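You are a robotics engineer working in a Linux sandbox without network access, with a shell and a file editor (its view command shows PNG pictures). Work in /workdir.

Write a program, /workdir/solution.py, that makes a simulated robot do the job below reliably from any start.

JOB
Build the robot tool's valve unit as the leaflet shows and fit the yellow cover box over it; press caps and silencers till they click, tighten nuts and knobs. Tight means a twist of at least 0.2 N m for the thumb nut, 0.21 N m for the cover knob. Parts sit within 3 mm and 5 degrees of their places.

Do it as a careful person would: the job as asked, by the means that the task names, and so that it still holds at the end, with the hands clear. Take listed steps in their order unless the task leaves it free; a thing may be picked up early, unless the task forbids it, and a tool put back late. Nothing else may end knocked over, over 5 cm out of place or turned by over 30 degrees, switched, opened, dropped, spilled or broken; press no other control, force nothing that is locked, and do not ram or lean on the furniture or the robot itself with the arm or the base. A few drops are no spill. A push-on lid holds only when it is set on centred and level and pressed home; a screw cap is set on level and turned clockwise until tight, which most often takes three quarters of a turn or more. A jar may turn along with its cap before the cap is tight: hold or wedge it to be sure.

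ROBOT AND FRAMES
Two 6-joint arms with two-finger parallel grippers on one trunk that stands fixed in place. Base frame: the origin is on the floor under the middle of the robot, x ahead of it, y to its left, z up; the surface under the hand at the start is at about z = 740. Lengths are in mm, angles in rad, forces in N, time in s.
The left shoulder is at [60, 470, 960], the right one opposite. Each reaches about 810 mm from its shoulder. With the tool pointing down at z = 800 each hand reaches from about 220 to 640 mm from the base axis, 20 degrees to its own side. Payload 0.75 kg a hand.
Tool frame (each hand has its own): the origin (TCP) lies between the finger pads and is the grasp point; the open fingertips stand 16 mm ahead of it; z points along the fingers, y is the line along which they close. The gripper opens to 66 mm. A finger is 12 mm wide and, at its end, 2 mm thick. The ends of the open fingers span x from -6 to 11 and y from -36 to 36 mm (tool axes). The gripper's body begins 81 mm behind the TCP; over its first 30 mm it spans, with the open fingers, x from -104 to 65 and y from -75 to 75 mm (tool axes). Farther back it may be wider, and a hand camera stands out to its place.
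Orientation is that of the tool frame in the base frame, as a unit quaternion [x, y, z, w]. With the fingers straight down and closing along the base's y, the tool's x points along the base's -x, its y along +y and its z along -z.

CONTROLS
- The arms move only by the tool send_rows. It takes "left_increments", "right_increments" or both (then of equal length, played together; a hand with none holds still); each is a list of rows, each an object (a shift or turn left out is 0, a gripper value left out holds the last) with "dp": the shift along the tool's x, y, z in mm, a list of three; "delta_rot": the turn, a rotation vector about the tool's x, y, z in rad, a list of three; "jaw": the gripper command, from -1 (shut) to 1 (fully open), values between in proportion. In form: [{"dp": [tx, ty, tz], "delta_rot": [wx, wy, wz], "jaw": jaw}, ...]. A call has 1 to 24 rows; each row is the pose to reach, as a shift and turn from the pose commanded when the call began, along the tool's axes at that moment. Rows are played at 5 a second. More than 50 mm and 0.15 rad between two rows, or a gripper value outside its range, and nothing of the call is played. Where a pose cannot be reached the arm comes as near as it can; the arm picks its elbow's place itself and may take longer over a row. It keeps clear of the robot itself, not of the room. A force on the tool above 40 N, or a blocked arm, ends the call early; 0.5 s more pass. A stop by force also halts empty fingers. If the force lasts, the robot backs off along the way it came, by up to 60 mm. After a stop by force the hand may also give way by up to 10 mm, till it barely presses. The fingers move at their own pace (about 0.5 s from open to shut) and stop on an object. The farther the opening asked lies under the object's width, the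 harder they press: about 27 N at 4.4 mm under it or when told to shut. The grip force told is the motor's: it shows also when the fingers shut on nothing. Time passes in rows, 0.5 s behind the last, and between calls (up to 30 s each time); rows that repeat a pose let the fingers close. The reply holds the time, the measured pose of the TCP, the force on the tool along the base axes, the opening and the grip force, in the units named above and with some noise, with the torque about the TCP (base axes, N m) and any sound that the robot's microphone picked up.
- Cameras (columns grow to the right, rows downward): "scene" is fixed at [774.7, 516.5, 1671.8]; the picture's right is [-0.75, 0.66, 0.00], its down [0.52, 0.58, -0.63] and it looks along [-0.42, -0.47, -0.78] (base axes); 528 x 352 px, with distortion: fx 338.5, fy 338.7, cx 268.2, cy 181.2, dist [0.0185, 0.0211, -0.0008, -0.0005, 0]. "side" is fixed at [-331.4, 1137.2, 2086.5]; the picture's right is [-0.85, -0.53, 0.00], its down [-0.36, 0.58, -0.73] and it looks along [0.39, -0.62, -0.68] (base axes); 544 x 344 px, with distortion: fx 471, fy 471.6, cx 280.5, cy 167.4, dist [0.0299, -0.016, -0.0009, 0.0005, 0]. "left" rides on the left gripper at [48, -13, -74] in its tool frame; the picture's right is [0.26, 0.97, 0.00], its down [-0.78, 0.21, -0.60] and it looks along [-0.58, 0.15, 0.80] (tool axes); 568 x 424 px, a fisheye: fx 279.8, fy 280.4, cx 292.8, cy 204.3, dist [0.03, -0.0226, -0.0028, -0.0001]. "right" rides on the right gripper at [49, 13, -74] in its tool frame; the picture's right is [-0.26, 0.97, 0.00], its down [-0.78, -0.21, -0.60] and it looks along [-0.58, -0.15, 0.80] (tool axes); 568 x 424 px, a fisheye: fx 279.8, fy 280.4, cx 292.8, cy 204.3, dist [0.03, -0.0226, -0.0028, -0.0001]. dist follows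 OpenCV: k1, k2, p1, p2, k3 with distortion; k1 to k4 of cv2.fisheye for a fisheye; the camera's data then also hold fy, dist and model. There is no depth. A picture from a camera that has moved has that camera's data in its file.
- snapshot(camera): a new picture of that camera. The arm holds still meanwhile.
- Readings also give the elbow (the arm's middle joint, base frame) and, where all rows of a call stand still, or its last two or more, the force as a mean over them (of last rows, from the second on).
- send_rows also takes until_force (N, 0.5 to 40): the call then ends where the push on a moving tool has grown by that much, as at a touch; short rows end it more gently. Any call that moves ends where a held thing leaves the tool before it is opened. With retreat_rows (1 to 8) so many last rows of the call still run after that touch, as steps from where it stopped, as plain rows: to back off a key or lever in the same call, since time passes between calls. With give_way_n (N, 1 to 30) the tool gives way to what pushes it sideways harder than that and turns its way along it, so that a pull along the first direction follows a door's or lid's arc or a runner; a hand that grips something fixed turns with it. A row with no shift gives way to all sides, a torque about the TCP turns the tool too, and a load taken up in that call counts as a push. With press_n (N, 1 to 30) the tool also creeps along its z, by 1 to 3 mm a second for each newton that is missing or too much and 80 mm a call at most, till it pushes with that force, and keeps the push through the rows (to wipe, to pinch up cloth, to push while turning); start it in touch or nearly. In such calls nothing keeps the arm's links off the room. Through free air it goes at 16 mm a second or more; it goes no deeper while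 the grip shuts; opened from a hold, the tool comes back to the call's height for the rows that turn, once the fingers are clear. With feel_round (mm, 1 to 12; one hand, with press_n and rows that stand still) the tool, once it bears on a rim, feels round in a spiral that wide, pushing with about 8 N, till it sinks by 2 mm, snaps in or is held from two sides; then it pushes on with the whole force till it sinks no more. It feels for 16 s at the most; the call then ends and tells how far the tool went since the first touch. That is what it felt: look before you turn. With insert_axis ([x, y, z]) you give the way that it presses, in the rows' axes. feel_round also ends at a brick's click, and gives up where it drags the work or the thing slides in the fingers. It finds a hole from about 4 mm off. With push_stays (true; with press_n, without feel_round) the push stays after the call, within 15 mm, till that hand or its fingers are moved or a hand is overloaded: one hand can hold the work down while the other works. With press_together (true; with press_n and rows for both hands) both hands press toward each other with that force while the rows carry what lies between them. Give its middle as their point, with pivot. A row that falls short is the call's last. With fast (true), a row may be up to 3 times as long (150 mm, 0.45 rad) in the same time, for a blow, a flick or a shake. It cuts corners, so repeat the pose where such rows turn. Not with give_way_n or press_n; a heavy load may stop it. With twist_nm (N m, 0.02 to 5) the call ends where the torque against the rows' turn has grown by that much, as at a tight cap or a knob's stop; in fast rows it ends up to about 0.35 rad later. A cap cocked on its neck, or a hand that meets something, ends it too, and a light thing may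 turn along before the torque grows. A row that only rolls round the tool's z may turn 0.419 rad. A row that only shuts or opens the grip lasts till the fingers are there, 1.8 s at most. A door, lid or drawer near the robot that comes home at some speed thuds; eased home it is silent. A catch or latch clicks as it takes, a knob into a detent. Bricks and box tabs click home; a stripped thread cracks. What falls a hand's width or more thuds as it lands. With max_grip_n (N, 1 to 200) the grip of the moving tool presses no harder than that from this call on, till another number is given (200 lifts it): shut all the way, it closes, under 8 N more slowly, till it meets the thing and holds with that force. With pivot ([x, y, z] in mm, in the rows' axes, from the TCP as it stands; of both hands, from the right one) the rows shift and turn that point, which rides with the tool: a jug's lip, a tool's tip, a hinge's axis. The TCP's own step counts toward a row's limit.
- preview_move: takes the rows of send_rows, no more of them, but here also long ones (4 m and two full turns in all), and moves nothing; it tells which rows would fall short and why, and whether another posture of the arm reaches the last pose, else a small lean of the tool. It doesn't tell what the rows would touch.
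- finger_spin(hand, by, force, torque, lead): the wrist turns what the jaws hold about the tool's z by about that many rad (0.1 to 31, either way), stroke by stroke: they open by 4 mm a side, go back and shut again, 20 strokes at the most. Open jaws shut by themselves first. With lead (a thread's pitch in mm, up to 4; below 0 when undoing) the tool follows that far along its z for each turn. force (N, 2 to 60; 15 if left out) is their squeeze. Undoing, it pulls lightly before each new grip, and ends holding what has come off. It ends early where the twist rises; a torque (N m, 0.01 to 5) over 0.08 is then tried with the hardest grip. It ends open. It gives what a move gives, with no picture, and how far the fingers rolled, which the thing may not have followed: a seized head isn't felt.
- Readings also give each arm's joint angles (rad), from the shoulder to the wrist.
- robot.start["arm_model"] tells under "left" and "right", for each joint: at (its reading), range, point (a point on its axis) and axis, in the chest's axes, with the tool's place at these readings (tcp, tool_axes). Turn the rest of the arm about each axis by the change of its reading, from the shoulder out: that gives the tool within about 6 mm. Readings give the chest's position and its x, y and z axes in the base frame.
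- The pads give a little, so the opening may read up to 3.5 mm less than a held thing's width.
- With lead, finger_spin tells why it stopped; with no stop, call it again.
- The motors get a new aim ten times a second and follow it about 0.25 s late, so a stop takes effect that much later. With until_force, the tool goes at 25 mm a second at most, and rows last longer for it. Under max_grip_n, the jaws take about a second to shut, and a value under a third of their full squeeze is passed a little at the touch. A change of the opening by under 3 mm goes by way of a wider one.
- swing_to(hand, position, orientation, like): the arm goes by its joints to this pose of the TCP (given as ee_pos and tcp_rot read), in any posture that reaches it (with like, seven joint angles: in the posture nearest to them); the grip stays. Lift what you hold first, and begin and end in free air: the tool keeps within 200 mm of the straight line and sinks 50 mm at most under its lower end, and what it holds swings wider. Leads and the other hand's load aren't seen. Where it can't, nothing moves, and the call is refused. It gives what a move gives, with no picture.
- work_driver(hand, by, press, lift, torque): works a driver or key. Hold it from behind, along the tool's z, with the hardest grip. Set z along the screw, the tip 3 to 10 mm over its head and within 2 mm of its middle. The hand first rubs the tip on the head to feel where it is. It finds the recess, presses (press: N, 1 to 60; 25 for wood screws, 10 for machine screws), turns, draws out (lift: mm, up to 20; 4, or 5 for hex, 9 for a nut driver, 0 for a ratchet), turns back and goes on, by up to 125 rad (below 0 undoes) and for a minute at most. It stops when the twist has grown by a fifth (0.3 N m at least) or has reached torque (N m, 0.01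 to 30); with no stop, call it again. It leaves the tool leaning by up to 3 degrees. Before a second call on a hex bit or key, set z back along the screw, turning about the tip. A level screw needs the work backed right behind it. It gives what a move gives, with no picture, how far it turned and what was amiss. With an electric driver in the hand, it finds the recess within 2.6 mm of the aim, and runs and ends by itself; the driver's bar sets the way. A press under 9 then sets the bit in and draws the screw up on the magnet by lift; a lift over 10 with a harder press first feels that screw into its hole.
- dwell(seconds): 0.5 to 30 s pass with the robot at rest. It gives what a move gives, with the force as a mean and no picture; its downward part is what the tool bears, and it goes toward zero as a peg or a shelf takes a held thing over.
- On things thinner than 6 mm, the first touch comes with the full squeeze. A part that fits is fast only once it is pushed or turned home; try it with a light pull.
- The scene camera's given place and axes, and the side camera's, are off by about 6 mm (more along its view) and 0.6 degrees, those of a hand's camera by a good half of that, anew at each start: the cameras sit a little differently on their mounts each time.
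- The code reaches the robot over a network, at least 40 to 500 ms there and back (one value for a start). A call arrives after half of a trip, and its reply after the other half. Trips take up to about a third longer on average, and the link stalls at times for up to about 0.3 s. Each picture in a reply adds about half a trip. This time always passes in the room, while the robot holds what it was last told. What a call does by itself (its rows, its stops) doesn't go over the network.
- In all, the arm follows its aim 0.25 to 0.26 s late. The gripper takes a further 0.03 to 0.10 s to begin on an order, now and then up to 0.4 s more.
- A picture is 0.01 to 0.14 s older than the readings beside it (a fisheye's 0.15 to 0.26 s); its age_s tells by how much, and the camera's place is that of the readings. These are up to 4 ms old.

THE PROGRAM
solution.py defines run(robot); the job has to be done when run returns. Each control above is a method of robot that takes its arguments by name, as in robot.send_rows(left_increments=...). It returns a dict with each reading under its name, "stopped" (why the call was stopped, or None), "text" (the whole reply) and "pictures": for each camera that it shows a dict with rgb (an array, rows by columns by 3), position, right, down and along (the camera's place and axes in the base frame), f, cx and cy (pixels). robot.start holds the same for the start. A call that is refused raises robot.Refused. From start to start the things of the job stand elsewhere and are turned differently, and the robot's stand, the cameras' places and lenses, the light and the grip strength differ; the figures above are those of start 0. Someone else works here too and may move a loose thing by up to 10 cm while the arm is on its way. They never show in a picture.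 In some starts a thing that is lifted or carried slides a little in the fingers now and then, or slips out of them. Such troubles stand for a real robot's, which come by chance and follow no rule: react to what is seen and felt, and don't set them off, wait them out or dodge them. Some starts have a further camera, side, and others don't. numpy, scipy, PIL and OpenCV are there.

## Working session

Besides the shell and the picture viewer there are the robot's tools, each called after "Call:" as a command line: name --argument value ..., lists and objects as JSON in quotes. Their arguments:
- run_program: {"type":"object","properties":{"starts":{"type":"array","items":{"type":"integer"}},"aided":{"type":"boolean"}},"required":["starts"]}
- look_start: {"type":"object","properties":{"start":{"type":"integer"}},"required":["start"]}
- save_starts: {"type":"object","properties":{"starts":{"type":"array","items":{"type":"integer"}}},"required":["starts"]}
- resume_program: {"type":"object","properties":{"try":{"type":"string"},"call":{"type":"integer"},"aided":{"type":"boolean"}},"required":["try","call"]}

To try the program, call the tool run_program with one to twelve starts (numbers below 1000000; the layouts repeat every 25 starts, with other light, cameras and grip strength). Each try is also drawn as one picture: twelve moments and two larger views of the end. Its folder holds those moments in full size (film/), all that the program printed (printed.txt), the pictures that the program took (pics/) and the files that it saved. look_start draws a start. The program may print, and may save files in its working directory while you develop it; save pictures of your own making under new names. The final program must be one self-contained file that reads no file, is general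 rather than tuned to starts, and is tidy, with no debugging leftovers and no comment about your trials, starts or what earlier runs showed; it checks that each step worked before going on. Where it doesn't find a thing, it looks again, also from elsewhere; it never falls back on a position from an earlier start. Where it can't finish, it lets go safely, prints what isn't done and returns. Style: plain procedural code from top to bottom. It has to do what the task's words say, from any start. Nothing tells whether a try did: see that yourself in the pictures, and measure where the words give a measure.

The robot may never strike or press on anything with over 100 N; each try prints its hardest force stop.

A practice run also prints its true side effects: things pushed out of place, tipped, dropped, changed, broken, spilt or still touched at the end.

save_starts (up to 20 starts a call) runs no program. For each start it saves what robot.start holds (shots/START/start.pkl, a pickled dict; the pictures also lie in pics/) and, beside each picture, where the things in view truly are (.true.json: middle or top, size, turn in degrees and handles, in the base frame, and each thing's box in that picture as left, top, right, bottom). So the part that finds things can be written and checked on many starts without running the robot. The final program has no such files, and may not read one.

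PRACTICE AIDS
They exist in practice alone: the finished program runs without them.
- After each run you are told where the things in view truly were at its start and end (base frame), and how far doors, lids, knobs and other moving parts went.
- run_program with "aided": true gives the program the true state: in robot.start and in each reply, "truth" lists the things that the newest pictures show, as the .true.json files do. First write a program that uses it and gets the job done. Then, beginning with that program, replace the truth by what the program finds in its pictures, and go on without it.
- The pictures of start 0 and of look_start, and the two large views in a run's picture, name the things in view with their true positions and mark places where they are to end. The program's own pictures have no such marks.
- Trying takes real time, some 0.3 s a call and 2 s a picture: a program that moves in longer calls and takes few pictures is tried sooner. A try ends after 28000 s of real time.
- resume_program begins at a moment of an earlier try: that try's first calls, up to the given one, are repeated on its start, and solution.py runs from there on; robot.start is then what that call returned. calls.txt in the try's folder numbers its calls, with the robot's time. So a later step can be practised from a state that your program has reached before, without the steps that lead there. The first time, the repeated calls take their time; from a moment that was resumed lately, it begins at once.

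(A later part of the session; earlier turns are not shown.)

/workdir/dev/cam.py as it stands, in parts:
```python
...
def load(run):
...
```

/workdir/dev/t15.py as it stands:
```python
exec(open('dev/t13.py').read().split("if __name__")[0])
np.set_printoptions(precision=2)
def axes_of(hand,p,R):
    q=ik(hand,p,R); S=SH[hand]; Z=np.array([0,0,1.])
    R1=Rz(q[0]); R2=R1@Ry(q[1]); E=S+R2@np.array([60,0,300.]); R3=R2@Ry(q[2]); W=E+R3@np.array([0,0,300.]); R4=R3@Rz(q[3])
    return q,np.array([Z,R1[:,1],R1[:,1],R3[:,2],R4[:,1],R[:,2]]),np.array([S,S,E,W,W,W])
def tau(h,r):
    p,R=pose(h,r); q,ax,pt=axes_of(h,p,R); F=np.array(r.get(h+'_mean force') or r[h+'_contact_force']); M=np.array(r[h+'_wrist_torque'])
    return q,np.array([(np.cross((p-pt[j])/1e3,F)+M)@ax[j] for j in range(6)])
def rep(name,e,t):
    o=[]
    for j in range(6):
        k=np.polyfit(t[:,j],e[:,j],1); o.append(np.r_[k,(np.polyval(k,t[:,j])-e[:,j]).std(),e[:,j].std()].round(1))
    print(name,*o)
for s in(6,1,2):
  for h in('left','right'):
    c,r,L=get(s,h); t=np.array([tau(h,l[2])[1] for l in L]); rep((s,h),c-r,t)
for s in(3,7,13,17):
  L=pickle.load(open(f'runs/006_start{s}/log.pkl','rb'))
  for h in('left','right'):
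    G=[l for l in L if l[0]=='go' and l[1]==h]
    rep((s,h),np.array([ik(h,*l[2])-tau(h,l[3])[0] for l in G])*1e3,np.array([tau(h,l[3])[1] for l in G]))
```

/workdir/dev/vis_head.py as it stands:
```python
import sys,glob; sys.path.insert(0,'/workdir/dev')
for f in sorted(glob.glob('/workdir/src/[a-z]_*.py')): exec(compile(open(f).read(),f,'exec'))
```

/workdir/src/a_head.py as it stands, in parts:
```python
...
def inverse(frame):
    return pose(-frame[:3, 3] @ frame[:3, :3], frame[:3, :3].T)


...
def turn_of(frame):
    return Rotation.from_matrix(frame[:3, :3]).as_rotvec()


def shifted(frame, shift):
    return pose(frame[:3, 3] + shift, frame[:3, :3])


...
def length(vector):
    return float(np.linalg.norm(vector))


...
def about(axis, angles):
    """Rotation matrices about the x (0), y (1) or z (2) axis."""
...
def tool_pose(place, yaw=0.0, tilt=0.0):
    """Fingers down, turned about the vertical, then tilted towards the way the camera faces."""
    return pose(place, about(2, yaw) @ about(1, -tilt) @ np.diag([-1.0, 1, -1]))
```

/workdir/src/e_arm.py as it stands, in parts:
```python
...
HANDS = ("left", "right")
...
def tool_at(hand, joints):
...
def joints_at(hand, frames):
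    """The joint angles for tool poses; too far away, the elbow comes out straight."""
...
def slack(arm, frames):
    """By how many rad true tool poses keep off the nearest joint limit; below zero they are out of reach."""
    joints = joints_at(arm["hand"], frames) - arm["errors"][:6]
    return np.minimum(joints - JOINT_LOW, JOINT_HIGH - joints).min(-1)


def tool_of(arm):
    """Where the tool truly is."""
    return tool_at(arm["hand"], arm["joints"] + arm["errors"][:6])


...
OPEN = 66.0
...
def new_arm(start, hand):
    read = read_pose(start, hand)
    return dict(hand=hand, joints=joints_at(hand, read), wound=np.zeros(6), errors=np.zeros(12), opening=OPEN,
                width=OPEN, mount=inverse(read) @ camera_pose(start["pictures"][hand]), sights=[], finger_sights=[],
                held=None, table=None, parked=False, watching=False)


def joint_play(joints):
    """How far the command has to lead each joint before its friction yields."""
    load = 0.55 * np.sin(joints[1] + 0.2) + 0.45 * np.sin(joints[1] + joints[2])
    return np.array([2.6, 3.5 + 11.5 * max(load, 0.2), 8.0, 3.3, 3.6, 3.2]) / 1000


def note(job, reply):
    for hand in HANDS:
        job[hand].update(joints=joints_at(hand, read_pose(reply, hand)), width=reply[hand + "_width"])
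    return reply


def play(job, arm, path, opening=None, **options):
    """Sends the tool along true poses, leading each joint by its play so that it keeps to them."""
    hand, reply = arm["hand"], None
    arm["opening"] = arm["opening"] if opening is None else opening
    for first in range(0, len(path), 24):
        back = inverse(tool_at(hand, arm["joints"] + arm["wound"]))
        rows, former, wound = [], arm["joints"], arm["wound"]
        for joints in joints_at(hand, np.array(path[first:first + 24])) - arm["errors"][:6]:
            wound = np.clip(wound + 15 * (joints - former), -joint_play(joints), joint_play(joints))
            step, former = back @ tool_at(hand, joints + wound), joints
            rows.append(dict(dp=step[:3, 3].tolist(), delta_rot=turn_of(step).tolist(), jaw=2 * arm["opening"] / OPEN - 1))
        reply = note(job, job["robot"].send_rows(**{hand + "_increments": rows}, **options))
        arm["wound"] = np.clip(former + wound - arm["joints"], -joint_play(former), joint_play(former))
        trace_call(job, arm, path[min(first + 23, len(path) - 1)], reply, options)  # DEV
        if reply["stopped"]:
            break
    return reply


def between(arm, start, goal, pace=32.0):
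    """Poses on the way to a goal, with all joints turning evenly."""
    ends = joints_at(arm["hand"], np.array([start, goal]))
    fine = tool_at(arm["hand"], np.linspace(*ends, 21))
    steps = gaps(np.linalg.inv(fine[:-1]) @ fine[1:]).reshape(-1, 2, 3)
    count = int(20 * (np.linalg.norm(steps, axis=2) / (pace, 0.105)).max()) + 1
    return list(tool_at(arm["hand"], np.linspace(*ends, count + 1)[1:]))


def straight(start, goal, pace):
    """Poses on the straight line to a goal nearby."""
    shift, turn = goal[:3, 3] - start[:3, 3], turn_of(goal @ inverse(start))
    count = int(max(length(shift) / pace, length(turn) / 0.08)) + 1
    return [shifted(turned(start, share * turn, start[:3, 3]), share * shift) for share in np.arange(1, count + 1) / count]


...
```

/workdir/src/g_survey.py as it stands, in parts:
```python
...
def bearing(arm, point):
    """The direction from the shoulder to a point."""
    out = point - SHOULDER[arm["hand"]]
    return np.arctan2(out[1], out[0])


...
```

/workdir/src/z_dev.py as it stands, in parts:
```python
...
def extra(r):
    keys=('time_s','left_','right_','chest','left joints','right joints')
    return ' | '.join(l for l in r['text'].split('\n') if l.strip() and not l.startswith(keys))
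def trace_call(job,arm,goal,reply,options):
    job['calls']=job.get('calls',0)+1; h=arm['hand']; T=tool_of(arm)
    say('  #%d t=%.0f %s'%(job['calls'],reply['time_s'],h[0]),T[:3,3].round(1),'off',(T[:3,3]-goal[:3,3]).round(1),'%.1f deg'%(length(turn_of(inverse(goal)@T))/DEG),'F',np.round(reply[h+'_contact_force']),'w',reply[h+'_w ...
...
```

```bash
cd /workdir && python dev/t13.py | head -16; python dev/t15.py | head -8
```

```text
No module named 'matplotlib'
step [ 23.9  51.9 -54.8  75.8  51.4  -6.4] 
  err [-0.  -8.3 12.4 -5.1 -0.7  1.9] [-0.4 -7.1 10.  -3.2  1.5  3. ] [ 0.2 -5.8  8.3 -5.   0.9  4.1] [ 0.4 -5.7  7.1 -4.1  0.3  2.1]
step [ -16.    35.7    6.7    8.5 -120.4  -81. ] 
  err [ 3.3 -5.4 -2.1 -6.7  9.4  8. ] [ 3.7 -3.9 -3.  -7.8 10.6  8.8] [ 3.7 -3.8 -2.8 -7.8 10.3  8.8] [ 3.3 -1.7 -3.1 -7.8  8.3  8.3]
step [ 27.8 -46.3  54.8 -35.8 109.9  71.3] 
  err [ -2.8  21.  -12.   -2.4   2.8  -4.1] [ -1.8  19.9 -11.   -5.    3.7  -2.5] [-1.1 18.8 -9.6 -5.1  3.4 -3.8] [-0.7 15.4 -6.2 -5.   3.4 -3.4]
step [-58.2 -77.7 -22.4   2.6   0.8  31. ] 
  err [ 5.2 17.7  9.2 -4.7  2.6  1.3] [ 5.3 18.   7.  -4.7  4.5  1.4] [ 5.6 16.6  6.3 -5.5  4.   1.9] [ 3.4 15.3  1.4 -2.7  4.8  1. ]
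step [  10.    20.   -13.7  -48.1 -122.9   -0.3] 
  err [-2.7 -4.8  8.3  2.8  5.2 -1.5] [-2.2 -5.9  9.5  1.9  2.5 -0.7] [-2.6 -4.3  6.2  2.   4.2 -1.2] [-2.3 -4.1  4.1  2.1  1.6 -1. ]
step [ 81.   55.1   1.9  55.1 132.3 -84.9] 
  err [ 0.3 -8.9 -0.2 -4.5 -0.5  4.6] [ 0.7 -9.1  0.8 -4.5 -1.3  5. ] [ 1.2 -8.1  0.5 -5.4 -0.2  5.7] [ 1.4 -6.1  1.  -4.6 -0.1  5.7]
step [-103.3  -38.9  -85.    44.9 -119.6  -23.7] 
  err [ 2.5 19.6  6.9 -9.3  8.2 -0.5] [ 2.4 19.7  4.1 -8.2  9.1 -0.7] [ 2.  18.3  2.8 -7.7  7.3 -1.2] [ 2.5 15.5  0.4 -9.1  7.1 -0.3]
No module named 'matplotlib'
(6, 'left') [ 2.3 -2.3  2.9  3. ] [ 14.2 -11.7   8.6  12.1] [-2.   1.8  3.2  8. ] [-7.5  4.   2.6  3.2] [ 1.6 -2.   3.9  5.4] [-65.6  -3.4   3.7   4.3]
(6, 'right') [3.8 2.9 3.3 3.4] [17.4 -7.3  6.8  9.6] [-2.3 -4.8  3.1  7.8] [-10.9  -8.9   2.8   4.3] [2.4 3.9 3.6 5.4] [-66.9   4.4   3.7   4.3]
(1, 'left') [-2.2  0.1  1.9  2. ] [-4.2 -8.5  7.5  9.3] [-2.   2.6  4.3  6.3] [-13.5  -7.4   3.1   3.7] [-0.6 -5.   3.6  3.7] [-16.9   3.4   3.4   3.5]
(1, 'right') [-5.   6.8  2.8  2.9] [-6.1  6.8  6.2  7.7] [ -1.9 -10.1   2.8   4.5] [-13.7 -11.1   3.1   3.6] [-0.8  4.1  3.5  3.6] [-33.3   7.2   3.8   4. ]
(2, 'left') [-10.5  -0.6   2.1   3. ] [-3.8 -4.6 11.3 11.9] [-2.3  0.5  2.9  7.3] [-19.7   3.3   3.2   3.6] [ 0.  -3.5  3.1  3.1] [19.1 -0.2  4.4  4.4]
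(2, 'right') [-11.5   4.5   2.5   2.9] [-4.3  3.3  7.9  8.8] [-2.5 -3.9  3.4  6.4] [-21.8  -8.4   2.6   3.6] [0.7 2.2 3.3 3.4] [-29.1   7.2   3.8   3.9]
(3, 'left') [-3.5  1.   4.1  4.2] [  2.1 -16.6  21.6  21.7] [ 3.1 21.  39.8 41.2] [-12.   -2.4   5.5   5.8] [ -3.4 -14.2  17.6  19.7] [110.3   2.1   5.9   6.8]
```

View /workdir/tmp/a.png

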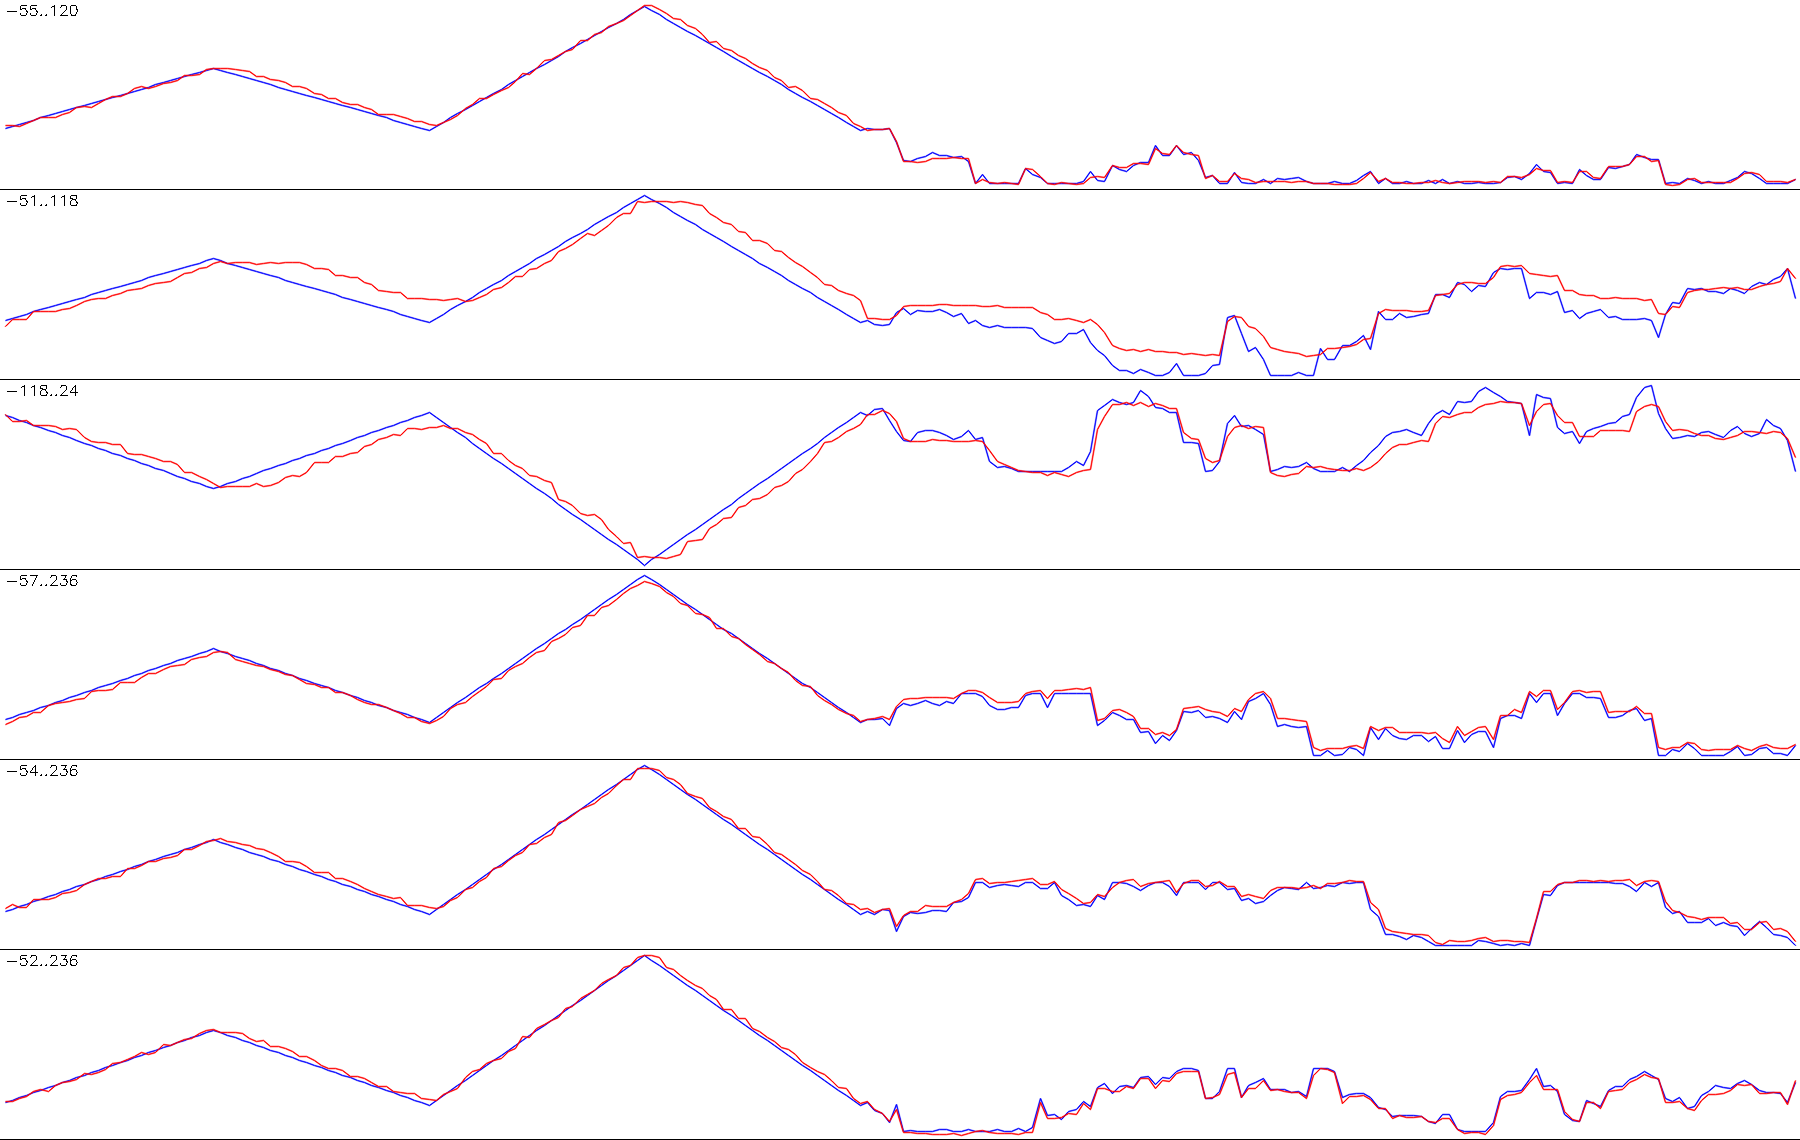

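```bash
cd /workdir && python - <<'E'
s=open('/workdir/src/e_arm.py').read()
a=s.index('def play('); b=s.index('def between(')
s=s[:a]+'''def play(job, arm, path, opening=None, learn=True, **options):
    """Sends the tool along true poses, leading each joint by its play so that it keeps to them.

    The play's two ends are learnt from where the joints come to rest.
    """
    hand, reply = arm["hand"], None
    arm["opening"] = arm["opening"] if opening is None else opening
    for first in range(0, len(path), 24):
        back, rows, start = inverse(tool_at(hand, arm["command"])), [], arm["joints"]
        former = start
        side = np.clip((arm["command"] - start - arm["sag"]) / (joint_play(start) * arm["rub"]), -1, 1)
        first_side = side
        for joints in joints_at(hand, np.array(path[first:first + 24])) - arm["errors"][:6]:
            side, former = np.clip(side + (joints - former) / 0.0005, -1, 1), joints
            arm["command"] = joints + arm["sag"] + side * joint_play(joints) * arm["rub"]
            step = back @ tool_at(hand, arm["command"])
            rows.append(dict(dp=step[:3, 3].tolist(), delta_rot=turn_of(step).tolist(), jaw=2 * arm["opening"] / OPEN - 1))
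        reply = note(job, job["robot"].send_rows(**{hand + "_increments": rows}, **options))
        LOG.append(dict(hand=hand, start=start, goal=former, side=side, first_side=first_side, command=arm["command"], joints=arm["joints"], sag=arm["sag"], rub=arm["rub"], reply=reply, rows=len(rows)))  # DEV
        if learn and not reply["stopped"]:
            short = (former - arm["joints"]) * (abs(side) > 0.9)
            turned_back = (side * first_side < 0) & (length(former - start) < 0.15)
            rub = np.clip(arm["rub"] + turned_back * 0.3 * side * short / joint_play(former), 0.5, 1.6)
            arm["sag"] = arm["sag"] + 0.85 * short - side * (rub - arm["rub"]) * joint_play(former)
            arm["rub"] = rub
        trace_call(job, arm, path[min(first + 23, len(path) - 1)], reply, options)  # DEV
        if reply["stopped"]:
            break
    return reply


'''+s[b:]
s=s.replace("wound=np.zeros(6),","command=joints_at(hand, read), sag=np.zeros(6), rub=np.ones(6),")
open('/workdir/src/e_arm.py','w').write(s)
E
cp solution.py dev/sol_exp1.py
cat > solution.py <<'E'
exec(open('/workdir/dev/vis_head.py').read())
def run(robot):
    s=int(os.getcwd().split('start')[-1]); rng=np.random.default_rng(s)
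    job=dict(robot=robot,**{h:new_arm(robot.start,h) for h in HANDS})
    for h in HANDS: play(job,job[h],between(job[h],tool_of(job[h]),PARKED[h]))
    arm=job[HANDS[s%2]]; sg=1-2*(s%2)
    for n in range(16):
        while True:
            p=np.array([rng.uniform(300,520),sg*rng.uniform(-100,150),905]); G=tool_pose(p,bearing(arm,p)+rng.uniform(-1.7,1.7),rng.choice([0,0,8,16,30])*DEG)
            if slack(arm,G)>.05 and slack(arm,shifted(G,Z*70))>.03: break
        top=shifted(G,Z*70); play(job,arm,between(arm,tool_of(arm),top)+[top]+straight(top,shifted(G,Z*30),25)); LOG[-1]['stage']=0
        for k,z in enumerate((20,12,4,-4)):
            if k in(1,): time.sleep(2); G=shifted(G,np.r_[rng.normal(0,1,2),0])
            goal=shifted(G,Z*z); play(job,arm,straight(tool_of(arm),goal,(5,3)[n%2])); LOG[-1]['stage']=k+1
    pickle.dump(LOG,open('log.pkl','wb'))
E
cat > dev/t29.py <<'E'
exec(open('/workdir/dev/vis.py').read())
L=[l for f in sorted(glob.glob(f'runs/{sys.argv[1]}_start*/log.pkl')) for l in pickle.load(open(f,'rb'))]
for k in range(5):
    E=[];Q=[]
    for l in L:
        if l.get('stage')==k:
            d=tool_at(l['hand'],l['joints'])[:3,3]-tool_at(l['hand'],l['goal'])[:3,3]; a=l['goal'][0]
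            E.append(about(2,-a)@d); Q.append((l['joints']-l['goal'])*1e3)
    E=np.array(E); print(k,'mean',E.mean(0),'sd',E.std(0),'lat90 %.2f'%np.percentile(np.hypot(E[:,0],E[:,1]),90),'q',np.sqrt((np.array(Q)**2).mean(0)))
for l in L[8:44]: print(l.get('stage','-'),'d',((l['goal']-l['start'])*1e3).round(),'err',((l['joints']-l['goal'])*1e3).round(1),'sag',(l['sag']*1e3).round(),l['rub'].round(1))
print(L[9]['reply']['left_tcp_rot'],L[9]['reply']['left_ee_pos'])
E
```

```text
(no output)
```

Call:
run_program --starts '[26,27,28,29]' --aided true

```text
start 26: the program crashed; ended at 69 s after 28 calls; force stops 0; side effects: none; picture: runs/010_start26/film.png
truly, at the start (base frame, mm): air valve middle [416.0, 479.0, 774.0], turned -70.0 degrees; solenoid coil middle [627.0, 370.0, 752.0], turned -122.0 degrees; air valve middle [408.0, 415.0, 774.0], turned -93.0 degrees; solenoid coil middle [453.0, 351.0, 752.0], turned 12.0 degrees; air valve middle [633.0, 502.0, 774.0], turned 5.0 degrees; solenoid coil middle [610.0, 235.0, 752.0], turned -13.0 degrees; blanking block middle [624.0, 141.0, 758.0], turned -58.0 degrees; clamp bar middle [305.0, 309.0, 756.0], turned -118.0 degrees; yellow cover middle [531.0, -329.0, 815.0], turned -58.0 degrees; coil cap middle [286.0, 157.0, 746.0], turned 48.0 degrees; coil cap middle [416.0, 587.0, 746.0], turned -135.0 degrees; coil cap middle [350.0, 427.0, 746.0], turned 148.0 degrees; thumb nut middle [287.0, -44.0, 747.0], turned -35.0 degrees; exhaust silencer middle [566.0, 6.0, 759.0], turned 102.0 degrees; cover knob middle [439.0, -78.0, 749.0], turned -157.0 degrees; thumb nut middle [273.0, 56.0, 747.0], turned -72.0 degrees
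truly, at the end (base frame, mm): air valve middle [416.0, 479.0, 774.0], turned -70.0 degrees; solenoid coil middle [627.0, 370.0, 752.0], turned -122.0 degrees; air valve middle [408.0, 415.0, 774.0], turned -93.0 degrees; solenoid coil middle [453.0, 351.0, 752.0], turned 12.0 degrees; air valve middle [633.0, 502.0, 774.0], turned 5.0 degrees; solenoid coil middle [610.0, 235.0, 752.0], turned -13.0 degrees; blanking block middle [624.0, 141.0, 758.0], turned -58.0 degrees; clamp bar middle [305.0, 309.0, 756.0], turned -118.0 degrees; yellow cover middle [531.0, -329.0, 815.0], turned -58.0 degrees; coil cap middle [286.0, 157.0, 746.0], turned 48.0 degrees; coil cap middle [416.0, 587.0, 746.0], turned -135.0 degrees; coil cap middle [350.0, 427.0, 746.0], turned 148.0 degrees; thumb nut middle [287.0, -44.0, 747.0], turned -35.0 degrees; exhaust silencer middle [566.0, 6.0, 759.0], turned 102.0 degrees; cover knob middle [439.0, -78.0, 749.0], turned -157.0 degrees; thumb nut middle [273.0, 56.0, 747.0], turned -72.0 degrees
Traceback (most recent call last):
  File "solution.py", line 11, in run
    top=shifted(G,Z*70); play(job,arm,between(arm,tool_of(arm),top)+[top]+straight(top,shifted(G,Z*30),25)); LOG[-1]['stage']=0
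                         ~~~~^^^^^^^^^^^^^^^^^^^^^^^^^^^^^^^^^^^^^^^^^^^^^^^^^^^^^^^^^^^^^^^^^^^^^^^^^^^^^^
  File "/workdir/src/e_arm.py", line 149, in play
    reply = note(job, job["robot"].send_rows(**{hand + "_increments": rows}, **options))
                      ~~~~~~~~~~~~~~~~~~~~~~^^^^^^^^^^^^^^^^^^^^^^^^^^^^^^^^^^^^^^^^^^^
Refused: row 1 steps farther than a row can; nothing moved

start 27: the program ran to its end; ended at 195 s after 88 calls; force stops 0; side effects: none; picture: runs/010_start27/film.png
truly, at the start (base frame, mm): air valve middle [504.0, 524.0, 774.0], turned 139.0 degrees; solenoid coil middle [674.0, 412.0, 752.0], turned -154.0 degrees; air valve middle [585.0, 309.0, 774.0], turned -48.0 degrees; solenoid coil middle [353.0, 312.0, 752.0], turned -48.0 degrees; air valve middle [581.0, 118.0, 774.0], turned -173.0 degrees; solenoid coil middle [680.0, 324.0, 752.0], turned 166.0 degrees; blanking block middle [414.0, 248.0, 758.0], turned -13.0 degrees; clamp bar middle [240.0, 310.0, 756.0], turned -90.0 degrees; yellow cover middle [376.0, -347.0, 815.0], turned 148.0 degrees; coil cap middle [572.0, 202.0, 746.0], turned -73.0 degrees; coil cap middle [291.0, 389.0, 746.0], turned 144.0 degrees; coil cap middle [224.0, 181.0, 746.0], turned -161.0 degrees; thumb nut middle [525.0, 74.0, 747.0], turned -132.0 degrees; exhaust silencer middle [524.0, -4.0, 759.0], turned -179.0 degrees; cover knob middle [228.0, -56.0, 749.0], turned 20.0 degrees; thumb nut middle [205.0, -161.0, 747.0], turned -166.0 degrees
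truly, at the end (base frame, mm): air valve middle [504.0, 524.0, 774.0], turned 139.0 degrees; solenoid coil middle [674.0, 412.0, 752.0], turned -154.0 degrees; air valve middle [585.0, 309.0, 774.0], turned -48.0 degrees; solenoid coil middle [353.0, 312.0, 752.0], turned -48.0 degrees; air valve middle [581.0, 118.0, 774.0], turned -173.0 degrees; solenoid coil middle [680.0, 324.0, 752.0], turned 166.0 degrees; blanking block middle [414.0, 248.0, 758.0], turned -13.0 degrees; clamp bar middle [240.0, 310.0, 756.0], turned -90.0 degrees; yellow cover middle [376.0, -347.0, 815.0], turned 148.0 degrees; coil cap middle [572.0, 202.0, 746.0], turned -73.0 degrees; coil cap middle [291.0, 389.0, 746.0], turned 144.0 degrees; coil cap middle [224.0, 181.0, 746.0], turned -161.0 degrees; thumb nut middle [525.0, 74.0, 747.0], turned -132.0 degrees; exhaust silencer middle [524.0, -4.0, 759.0], turned -179.0 degrees; cover knob middle [228.0, -56.0, 749.0], turned 20.0 degrees; thumb nut middle [205.0, -161.0, 747.0], turned -166.0 degrees

start 28: the program ran to its end; ended at 183 s after 83 calls; force stops 0; side effects: none; picture: runs/010_start28/film.png
truly, at the start (base frame, mm): air valve middle [433.0, 296.0, 760.0], turned -169.0 degrees; solenoid coil middle [758.0, 259.0, 752.0], turned 19.0 degrees; air valve middle [619.0, 221.0, 751.0], turned -69.0 degrees; solenoid coil middle [405.0, 269.0, 752.0], turned 13.0 degrees; air valve middle [301.0, 434.0, 774.0], turned 130.0 degrees; solenoid coil middle [584.0, 40.0, 752.0], turned 64.0 degrees; blanking block middle [425.0, 191.0, 758.0], turned -30.0 degrees; clamp bar middle [334.0, 287.0, 756.0], turned -81.0 degrees; yellow cover middle [407.0, -297.0, 815.0], turned 176.0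 degrees; coil cap middle [427.0, 395.0, 746.0], turned 16.0 degrees; coil cap middle [243.0, 313.0, 746.0], turned -106.0 degrees; coil cap middle [259.0, 14.0, 746.0], turned -99.0 degrees; thumb nut middle [252.0, -116.0, 747.0], turned 107.0 degrees; exhaust silencer middle [614.0, -48.0, 759.0], turned -122.0 degrees; cover knob middle [512.0, -176.0, 749.0], turned -58.0 degrees; thumb nut middle [619.0, -97.0, 747.0], turned 88.0 degrees
truly, at the end (base frame, mm): air valve middle [433.0, 296.0, 760.0], turned -169.0 degrees; solenoid coil middle [758.0, 259.0, 752.0], turned 19.0 degrees; air valve middle [619.0, 221.0, 751.0], turned -69.0 degrees; solenoid coil middle [405.0, 269.0, 752.0], turned 13.0 degrees; air valve middle [301.0, 434.0, 774.0], turned 130.0 degrees; solenoid coil middle [584.0, 40.0, 752.0], turned 64.0 degrees; blanking block middle [425.0, 191.0, 758.0], turned -30.0 degrees; clamp bar middle [334.0, 287.0, 756.0], turned -81.0 degrees; yellow cover middle [407.0, -297.0, 815.0], turned 176.0 degrees; coil cap middle [427.0, 395.0, 746.0], turned 16.0 degrees; coil cap middle [243.0, 313.0, 746.0], turned -106.0 degrees; coil cap middle [259.0, 14.0, 746.0], turned -99.0 degrees; thumb nut middle [252.0, -116.0, 747.0], turned 107.0 degrees; exhaust silencer middle [614.0, -48.0, 759.0], turned -122.0 degrees; cover knob middle [512.0, -176.0, 749.0], turned -58.0 degrees; thumb nut middle [619.0, -97.0, 747.0], turned 88.0 degrees

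start 29: the program ran to its end; ended at 167 s after 82 calls; force stops 0; side effects: none; picture: runs/010_start29/film.png
truly, at the start (base frame, mm): air valve middle [311.0, 398.0, 774.0], turned 161.0 degrees; solenoid coil middle [277.0, 258.0, 752.0], turned 85.0 degrees; air valve middle [725.0, 194.0, 774.0], turned -22.0 degrees; solenoid coil middle [406.0, 504.0, 752.0], turned -8.0 degrees; air valve middle [584.0, 44.0, 751.0], turned 17.0 degrees; solenoid coil middle [600.0, 135.0, 752.0], turned -60.0 degrees; blanking block middle [329.0, 218.0, 758.0], turned -153.0 degrees; clamp bar middle [398.0, 293.0, 756.0], turned -88.0 degrees; yellow cover middle [403.0, -350.0, 815.0], turned 4.0 degrees; coil cap middle [447.0, 170.0, 746.0], turned 157.0 degrees; coil cap middle [291.0, 56.0, 746.0], turned 118.0 degrees; coil cap middle [290.0, -28.0, 746.0], turned -130.0 degrees; thumb nut middle [239.0, -6.0, 747.0], turned 90.0 degrees; exhaust silencer middle [607.0, 254.0, 759.0], turned 179.0 degrees; cover knob middle [447.0, -210.0, 749.0], turned -15.0 degrees; thumb nut middle [614.0, -75.0, 747.0], turned 97.0 degrees
truly, at the end (base frame, mm): air valve middle [311.0, 398.0, 774.0], turned 161.0 degrees; solenoid coil middle [277.0, 258.0, 752.0], turned 85.0 degrees; air valve middle [725.0, 194.0, 774.0], turned -22.0 degrees; solenoid coil middle [406.0, 504.0, 752.0], turned -8.0 degrees; air valve middle [584.0, 44.0, 751.0], turned 17.0 degrees; solenoid coil middle [600.0, 135.0, 752.0], turned -60.0 degrees; blanking block middle [329.0, 218.0, 758.0], turned -153.0 degrees; clamp bar middle [398.0, 293.0, 756.0], turned -88.0 degrees; yellow cover middle [403.0, -350.0, 815.0], turned 4.0 degrees; coil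 cap middle [447.0, 170.0, 746.0], turned 157.0 degrees; coil cap middle [291.0, 56.0, 746.0], turned 118.0 degrees; coil cap middle [290.0, -28.0, 746.0], turned -130.0 degrees; thumb nut middle [239.0, -6.0, 747.0], turned 90.0 degrees; exhaust silencer middle [607.0, 254.0, 759.0], turned 179.0 degrees; cover knob middle [447.0, -210.0, 749.0], turned -15.0 degrees; thumb nut middle [614.0, -75.0, 747.0], turned 97.0 degrees
```

```bash
cd /workdir && python dev/t29.py 010
```

```text
0 mean [-0.01 -0.22 -0.17] sd [1.08 1.97 3.06] lat90 3.02 q [ 3.7   7.89 10.03  5.53  8.22  6.16]
1 mean [ 0.07  0.26 -0.07] sd [0.77 1.19 1.56] lat90 2.20 q [2.08 4.29 7.53 4.02 6.25 4.4 ]
2 mean [-0.2   0.28 -0.39] sd [0.74 0.99 1.62] lat90 2.02 q [1.85 3.98 6.76 3.46 6.75 4.79]
3 mean [0.03 0.19 0.07] sd [0.83 0.74 1.48] lat90 1.63 q [1.48 3.72 7.14 3.02 5.83 4.52]
4 mean [0.1  0.03 0.15] sd [0.76 0.74 1.54] lat90 1.61 q [1.4  2.69 5.02 3.31 4.72 4.74]
- d [ -39.  154. -451. -224.  312. 2440.] err [ -3.9  -0.1   8.8   1.6 -11.2  -0.3] sag [ 1. -4. -1. -8. -5.  4.] [1.2 1.1 1.  0.9 1.  0.5]
0 d [ -7.  58. -28. -68. -21. 729.] err [  0.6   5.3 -14.2  -0.3   6.2  -0.4] sag [  5.  -3.  -9. -10.   5.   4.] [1.2 1.1 1.  0.9 1.  0.5]
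1 d [ -1.   1.  37.  -0. -35.   5.] err [-0.1 -0.3  7.3 -0.  -5.5 -3.7] sag [ 4. -8.  4. -9. -1.  4.] [1.2 1.1 1.  0.9 1.  0.5]
2 d [  2.   3.  14.  -1. -19.   9.] err [ 4.8  1.2  0.8 -1.   4.2  4.9] sag [ 4. -8. -3. -9.  4.  7.] [1.2 1.1 1.  0.9 1.  0.5]
3 d [ -5.   5.  15.   0. -26.  -2.] err [ 1.4  1.8 -5.2  0.3  5.2  0.8] sag [ 2. -9. -3. -8.  0.  3.] [0.7 1.1 1.  0.9 1.  0.5]
4 d [ -1.   5.  20.  -1. -27.   2.] err [-1.1  0.  -2.2  1.4 -0.2 -3.4] sag [  1. -10.   1.  -8.  -4.   3.] [0.9 1.1 1.  0.9 1.  0.6]
0 d [ 408. -278.  436. -283. -561. -818.] err [ 0.6 -9.   8.1 -8.6 -8.8  5. ] sag [  2. -10.   3. -10.  -4.   5.] [0.9 1.1 1.  0.9 1.  0.9]
1 d [ -1.  22.   8.  -4. -17.  12.] err [ 0.8 -3.   8.1 -5.9 -2.1  2. ] sag [ 1. -3. -4. -2.  4.  0.] [0.9 1.1 1.  0.9 1.  0.9]
2 d [ -0.  16.  -0.  -4. -17.  12.] err [ -0.9   0.5   1.2   5.7   7.1 -10.6] sag [  1.   0. -11.   3.   6.  -1.] [0.9 1.1 1.  0.9 1.  0.9]
3 d [  1.  11.  10. -17. -27.  25.] err [ 3.2  0.8 -5.3 -6.  -0.5 15.4] sag [  2.  -0. -11.  -2.  -1.   8.] [0.9 1.1 1.  0.9 1.  0.9]
4 d [ -3.  11.  16.  -5. -19.  -0.] err [ 3.8  3.8 -3.8 -3.4  1.7 -0. ] sag [ 2. -1. -6.  3. -0. -5.] [0.9 1.1 1.  0.9 1.  0.9]
0 d [-196.  260. -654.  334.  797.  816.] err [-1.9  5.7 -7.6 11.3 -2.2 -7. ] sag [-1. -4. -3.  6. -2. -5.] [0.9 1.1 1.  0.9 1.  0.9]
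1 d [  2.  -1.  33. -12. -27.  11.] err [ 1.   0.6 -4.1 12.9  2.1 -6.9] sag [ 0. -9.  3.  6.  0.  1.] [0.9 1.1 1.  0.9 1.  0.9]
2 d [  1.   2.  26. -13. -26.  13.] err [-1.  -1.3 12.3 -0.8 -4.4  4.9] sag [-0. -9.  7. -5. -1.  7.] [0.7 1.1 1.  0.9 1.  0.9]
3 d [  1.   7.   5.   0. -18.  -2.] err [ 1.7 -6.3  5.4 -2.9 -3.2  0.6] sag [ 1. -9. -4. -5.  2.  2.] [0.7 1.2 1.  0.9 1.  0.9]
4 d [ -2.  12.  11.   2. -19.   3.] err [ 0.7 -1.2  5.1 -3.  -7.7  4.8] sag [-1. -3. -8. -5.  5.  2.] [0.7 1.2 1.  0.9 1.  0.9]
0 d [-108.  220. -442. -357.   40. -487.] err [ -6.4  14.7 -24.9   5.5  15.8  -6.6] sag [ -1.  -2. -13.  -2.  12.  -1.] [0.8 1.2 1.  0.9 1.  0.5]
1 d [  6. -16.  60.  -8. -46.  23.] err [  2.4   3.2 -12.7   6.1  11.3  -5.1] sag [  4. -15.   9.  -7.  -2.   5.] [0.8 1.2 1.  0.9 1.  0.5]
2 d [ -2.   1.  31.  -8. -31.  17.] err [ 1.8  7.5  1.7 -1.8  2.3  2.4] sag [  3. -18.  19. -12. -11.   9.] [0.5 1.2 1.  0.9 1.  0.5]
3 d [ -2.  -5.  21.  -1. -24.  10.] err [ 2.3  6.7 -8.1 -2.   0.1 -1.3] sag [  2. -22.  18. -10. -13.   7.] [0.7 1.  1.  0.9 1.  0.5]
4 d [ -2.  -3.  29.  -0. -21.  13.] err [  1.2  -8.1  16.6  -1.5 -12.1   5.4] sag [  0. -25.  25.  -9. -13.   8.] [0.7 1.2 1.  0.9 1.  0.5]
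0 d [-122. -311.  370.  370.  109.  368.] err [-2.2 -9.4  7.   1.8  1.9  0.3] sag [ -1. -19.  11.  -7.  -3.   4.] [0.7 1.2 1.  0.9 1.  0.5]
1 d [  2.  16.  16.  -2. -31.   4.] err [-0.7 -0.3  4.9 -0.2 -5.5  3. ] sag [  1. -10.   5.  -9.  -5.   4.] [0.7 1.2 1.  0.9 1.  0.5]
2 d [  1.   8.   8.  -0. -15.   1.] err [ 3.2 -6.   3.1 -0.8 -2.3  0. ] sag [  1. -10.   0.  -9.  -0.   1.] [0.8 1.2 1.  0.9 1.  0.5]
3 d [ -3.  12.  13.   0. -20.   3.] err [-0.6  3.2 -4.4 -1.4  3.8 -2.1] sag [-1. -5. -2. -8.  2.  1.] [0.8 1.2 1.  0.9 1.  0.5]
4 d [  1.   4.  19.   1. -26.   5.] err [-0.6  1.9  2.7  2.3 -0.5  0.4] sag [-1. -8.  2. -8. -1.  3.] [0.8 1.2 1.  0.9 1.  0.5]
- d [  133.   -42.  -103.   191.   144. -2363.] err [ -0.4  -3.3 -16.9  -6.   14.5   1.4] sag [-1. -9. -1. -9. -1.  2.] [0.8 1.2 1.  0.7 1.  0.5]
0 d [   61.    -0.    77.    94.   -70. -1101.] err [ 0.9  1.1 10.7  0.3 -6.9  0.6] sag [ -1.  -7.  14.  -4. -13.   1.] [0.8 1.2 1.  0.7 1.  0.5]
1 d [ -1.   6.  12.   0. -22.  -5.] err [ 0.2  4.5 -5.6 -2.2  0.9 -0.3] sag [-1. -8.  5. -4. -7.  1.] [0.8 1.2 1.  0.7 1.  0.5]
2 d [ -1.   0.  24.   3. -24.  -4.] err [-0.9  0.6 -0.6 -2.2 -0.1 -1.5] sag [ -2. -11.   9.  -3.  -8.   1.] [0.8 1.2 1.  0.7 1.  0.5]
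3 d [  1.   6.  16.   3. -22.  -2.] err [ 1.8 -5.  12.1 -3.8 -8.4  2.5] sag [ -1. -12.  10.  -1.  -8.   2.] [0.8 1.2 1.  0.7 1.  0.5]
4 d [ -2.  12.   3.   4. -13.  -6.] err [ 1.5 -1.3  3.5  2.5 -3.   1.5] sag [-2. -8. -0.  3. -1.  0.] [0.6 1.2 1.  0.7 1.  0.5]
- d [   5.  124. -414. -108.  273. 2459.] err [-3.7 -3.2  7.6  3.8 -6.5 -9.6] sag [-3. -7. -3.  0.  2. -1.] [0.8 1.2 1.  0.7 1.  0.5]
0 d [  5.  29.  16. -40. -49. 829.] err [ -1.2  17.7 -36.1   1.9  25.4   5.8] sag [  0.  -4. -10.  -3.   7.   7.] [0.8 1.2 1.  0.7 1.  0.5]
1 d [  1. -16.  67.  -2. -57.  -6.] err [  0.1 -11.1  19.   -2.5 -12.9  -3.6] sag [  1. -19.  21.  -5. -14.   2.] [0.8 1.2 1.  0.7 1.  0.5]
2 d [ -2.  11.   7.   3. -14.   2.] err [  0.8  -5.   13.8   1.3 -12.6  -0.7] sag [  1. -10.   5.  -2.  -3.   5.] [0.8 1.2 1.  0.7 1.  0.5]
[0.0, 1.0, -0.005, 0.0] [290.0, 501.0, 1007.5]
```

```bash
cd /workdir && cat > dev/t30.py <<'E'
exec(open('/workdir/dev/vis.py').read())
L=pickle.load(open('runs/010_start28/log.pkl','rb'))
for l in L[3:28]:
    h=l['hand']; r=l['reply']; J=np.array(r[h+'_joint angles'])[[0,1,3,4,5,6]]*([-1,1,1,1,1,-1] if h=='left' else 1)
    print(l.get('stage','-'),l['rows'],l['joints'].round(1),'J-ik',((J-l['joints'])*1e3).round(),'cmd-J',((l['command']-J)*1e3).round(),r[h+'_tcp_rot'],r[h+'_contact_force'],extra(r))
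print(L[5]['reply']['text'])
E
python dev/t30.py
```

```text
1 3 [-0.8  0.6  1.1  0.2  1.3 -1. ] J-ik [  -0.    2.   -3. -496.    2.    2.] cmd-J [  4.   0.  17. 500. -12.  -5.] [-0.11, 0.984, 0.016, 0.14] [1.9, -2.8, 4.7] 
2 2 [-0.8  0.6  1.1  0.2  1.2 -1.1] J-ik [  -1.    2.   -4. -486.    2.    2.] cmd-J [  3.  -5.  20. 487. -12.   1.] [-0.113, 0.984, 0.015, 0.136] [-2.1, 2.6, 2.7] 
3 2 [-0.8  0.6  1.2  0.3  1.2 -1.1] J-ik [  -0.    1.   -2. -502.    0.    1.] cmd-J [  0.  -5.  17. 504. -11.  -1.] [-0.106, 0.985, 0.018, 0.138] [3.6, -4.1, 2.7] 
4 2 [-0.8  0.6  1.2  0.2  1.2 -1.1] J-ik [   1.    2.   -1. -493.   -0.    2.] cmd-J [ -2.  -2.  17. 496.  -9.  -9.] [-0.107, 0.985, 0.012, 0.139] [2.3, -2.7, 4.7] 
0 12 [-0.7  0.7  0.9 -0.   1.6 -0.1] J-ik [ 0.  3. -4.  1.  4. -0.] cmd-J [ -0. -42.  31.  -1. -21.   2.] [0.266, 0.964, 0.001, -0.004] [22.5, -17.2, 1.7] 
1 3 [-0.7  0.7  0.9  0.   1.5 -0.1] J-ik [ 1.  2. -3. -1.  1. -0.] cmd-J [ -3. -35.  24.   3. -16.   2.] [0.269, 0.963, 0.0, 0.001] [22.1, -15.7, 2.4] 
2 4 [-0.7  0.7  0.9  0.   1.5 -0.1] J-ik [ 0.  6. -8. -2.  6. -1.] cmd-J [ 3. -6. 14.  2. -5.  4.] [0.269, 0.963, -0.001, 0.003] [5.5, -5.0, 4.8] 
3 3 [-0.7  0.7  0.9 -0.   1.5 -0.1] J-ik [-0.  2. -3.  1.  1.  0.] cmd-J [  2.  -4.  20.  -1. -14.   1.] [0.269, 0.963, 0.0, -0.002] [-1.7, 0.9, 4.0] 
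4 4 [-0.7  0.7  1.  -0.   1.4 -0.1] J-ik [-1.  2. -2.  1.  1.  0.] cmd-J [ -2.  -5.  24.   4. -15.  -7.] [0.269, 0.963, -0.001, 0.001] [3.1, -1.5, 4.7] 
0 19 [-0.7  0.8  0.7  0.   1.6  1.5] J-ik [ 1.  2. -2. -5.  0. -1.] cmd-J [ -3. -33.  22.   7. -17.  -0.] [0.885, 0.466, 0.001, -0.001] [22.4, -19.4, 2.4] 
1 3 [-0.7  0.8  0.8  0.   1.6  1.4] J-ik [ 1. -0.  1. -4. -0.  1.] cmd-J [  3.  -5.  26.   1. -23.  -2.] [0.883, 0.47, 0.0, -0.003] [4.6, -3.1, 4.6] 
2 2 [-0.7  0.8  0.8 -0.   1.5  1.4] J-ik [ 0.  1. -2.  2.  1.  2.] cmd-J [ -1. -36.  28.  -3. -21.   2.] [0.883, 0.469, -0.001, 0.0] [21.3, -19.0, 1.9] 
3 2 [-0.7  0.8  0.8 -0.   1.5  1.5] J-ik [ 1. -1.  0.  0. -3. -1.] cmd-J [ -3. -28.  12.   4.  -3.   1.] [0.885, 0.466, 0.001, 0.003] [22.8, -19.1, 1.2] 
4 2 [-0.7  0.8  0.9  0.   1.5  1.5] J-ik [  1.   4.  -5. -10.   3.  -0.] cmd-J [ -2.  -5.  13.   9. -10.  -5.] [0.885, 0.466, 0.001, -0.004] [-13.7, 13.5, -2.1] 
0 10 [-0.7  0.8  0.8 -0.5  1.7  1.8] J-ik [   0.    2.   -1. 1023.   -1.   -1.] cmd-J [    1.   -33.    12. -1019.    -3.     4.] [0.916, 0.305, -0.249, 0.08] [22.8, -19.8, 1.0] 
1 2 [-0.7  0.8  0.8 -0.5  1.6  1.8] J-ik [  -2.    2.   -1. 1010.   -1.   -0.] cmd-J [   -1.   -39.    28. -1007.   -14.    12.] [0.917, 0.303, -0.246, 0.079] [21.7, -17.5, 1.2] 
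2 4 [-0.7  0.8  0.8 -0.5  1.6  1.8] J-ik [   1.    1.    1. 1009.   -1.    1.] cmd-J [   -2.    -4.    20. -1013.   -12.    10.] [0.918, 0.301, -0.245, 0.08] [5.2, -2.9, 4.1] 
3 3 [-0.7  0.8  0.8 -0.5  1.6  1.8] J-ik [   0.    1.    1. 1007.   -2.    1.] cmd-J [    4.    -4.    23. -1013.   -15.     6.] [0.919, 0.299, -0.245, 0.08] [3.6, -1.8, 4.9] 
4 3 [-0.7  0.9  0.8 -0.5  1.6  1.9] J-ik [  -0.    2.   -2. 1013.   -1.    0.] cmd-J [    2.    -5.    23. -1017.   -11.     4.] [0.917, 0.302, -0.245, 0.083] [3.8, -1.6, 4.6] 
0 9 [-1.   0.6  1.2  0.   1.4  1.4] J-ik [ -1.   3.  -2. -10.   0.   2.] cmd-J [ 6.  3. 12.  6. -5.  0.] [0.929, 0.371, 0.003, 0.002] [1.5, -2.3, 5.2] 
1 3 [-1.   0.6  1.2 -0.   1.4  1.4] J-ik [ 1.  2. -3.  5.  3.  2.] cmd-J [  4.   5.  10. -11.  -4.   4.] [0.927, 0.375, -0.001, 0.002] [2.2, -2.1, 5.2] 
2 2 [-1.   0.6  1.2 -0.   1.4  1.4] J-ik [ 0.  2. -2.  4. -1.  0.] cmd-J [-3.  4. 12. -5. -5. -3.] [0.927, 0.374, -0.001, -0.001] [1.3, -2.9, 5.1] 
3 2 [-1.   0.6  1.2  0.   1.3  1.4] J-ik [-1.  1. -3. -5.  2. -0.] cmd-J [ 1.  5. 13.  2. -8.  3.] [0.928, 0.374, 0.001, 0.0] [1.1, -2.4, 5.7] 
4 2 [-1.   0.6  1.2  0.   1.3  1.4] J-ik [ 1. -0. -0. -6.  0. -0.] cmd-J [ 6.  6. 10. -5. -8. 11.] [0.928, 0.373, 0.001, -0.002] [1.5, -2.4, 4.4] 
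- 24 [-0.8  0.7  0.8  0.2  1.6 -0.8] J-ik [   0.    1.   -0. -416.   -0.    2.] cmd-J [  2.  -7.  10. 420.  -7.  -5.] [-0.01, 0.994, 0.066, 0.081] [-14.0, 13.7, -4.8] 
time_s: 18.2
left_ee_pos: [487.8, 123.2, 907.4]
left_tcp_rot: [-0.106, 0.985, 0.018, 0.138]
left_contact_force: [3.6, -4.1, 2.7]
left_wrist_torque: [0.16, 0.29, 0.12]
left_width: 66.1
left_finger_force: 0.1
left_joint angles: [0.766, 0.637, 0.0, 1.155, -0.251, 1.206, 1.052]
left_elbow: [223.4, 310.8, 1165.3]
right_ee_pos: [287.3, -498.2, 1005.2]
right_tcp_rot: [0.002, 1.0, 0.01, -0.002]
right_contact_force: [6.4, -0.4, 0.9]
right_wrist_torque: [-0.02, 0.2, -0.02]
right_width: 66.0
right_finger_force: 0.1
right_joint angles: [-0.14, -0.41, 0.0, 2.161, 0.019, 1.396, -0.141]
right_elbow: [-4.4, -459.9, 1258.1]
left joints allow a turn about the tool's z of: [4.014, -1.92]
chest position: [-0.1, -0.0, 959.9]
chest axes: [[1.0, 0.0, 0.0], [0.0, 1.0, 0.0], [0.0, 0.0, 1.0]]
```

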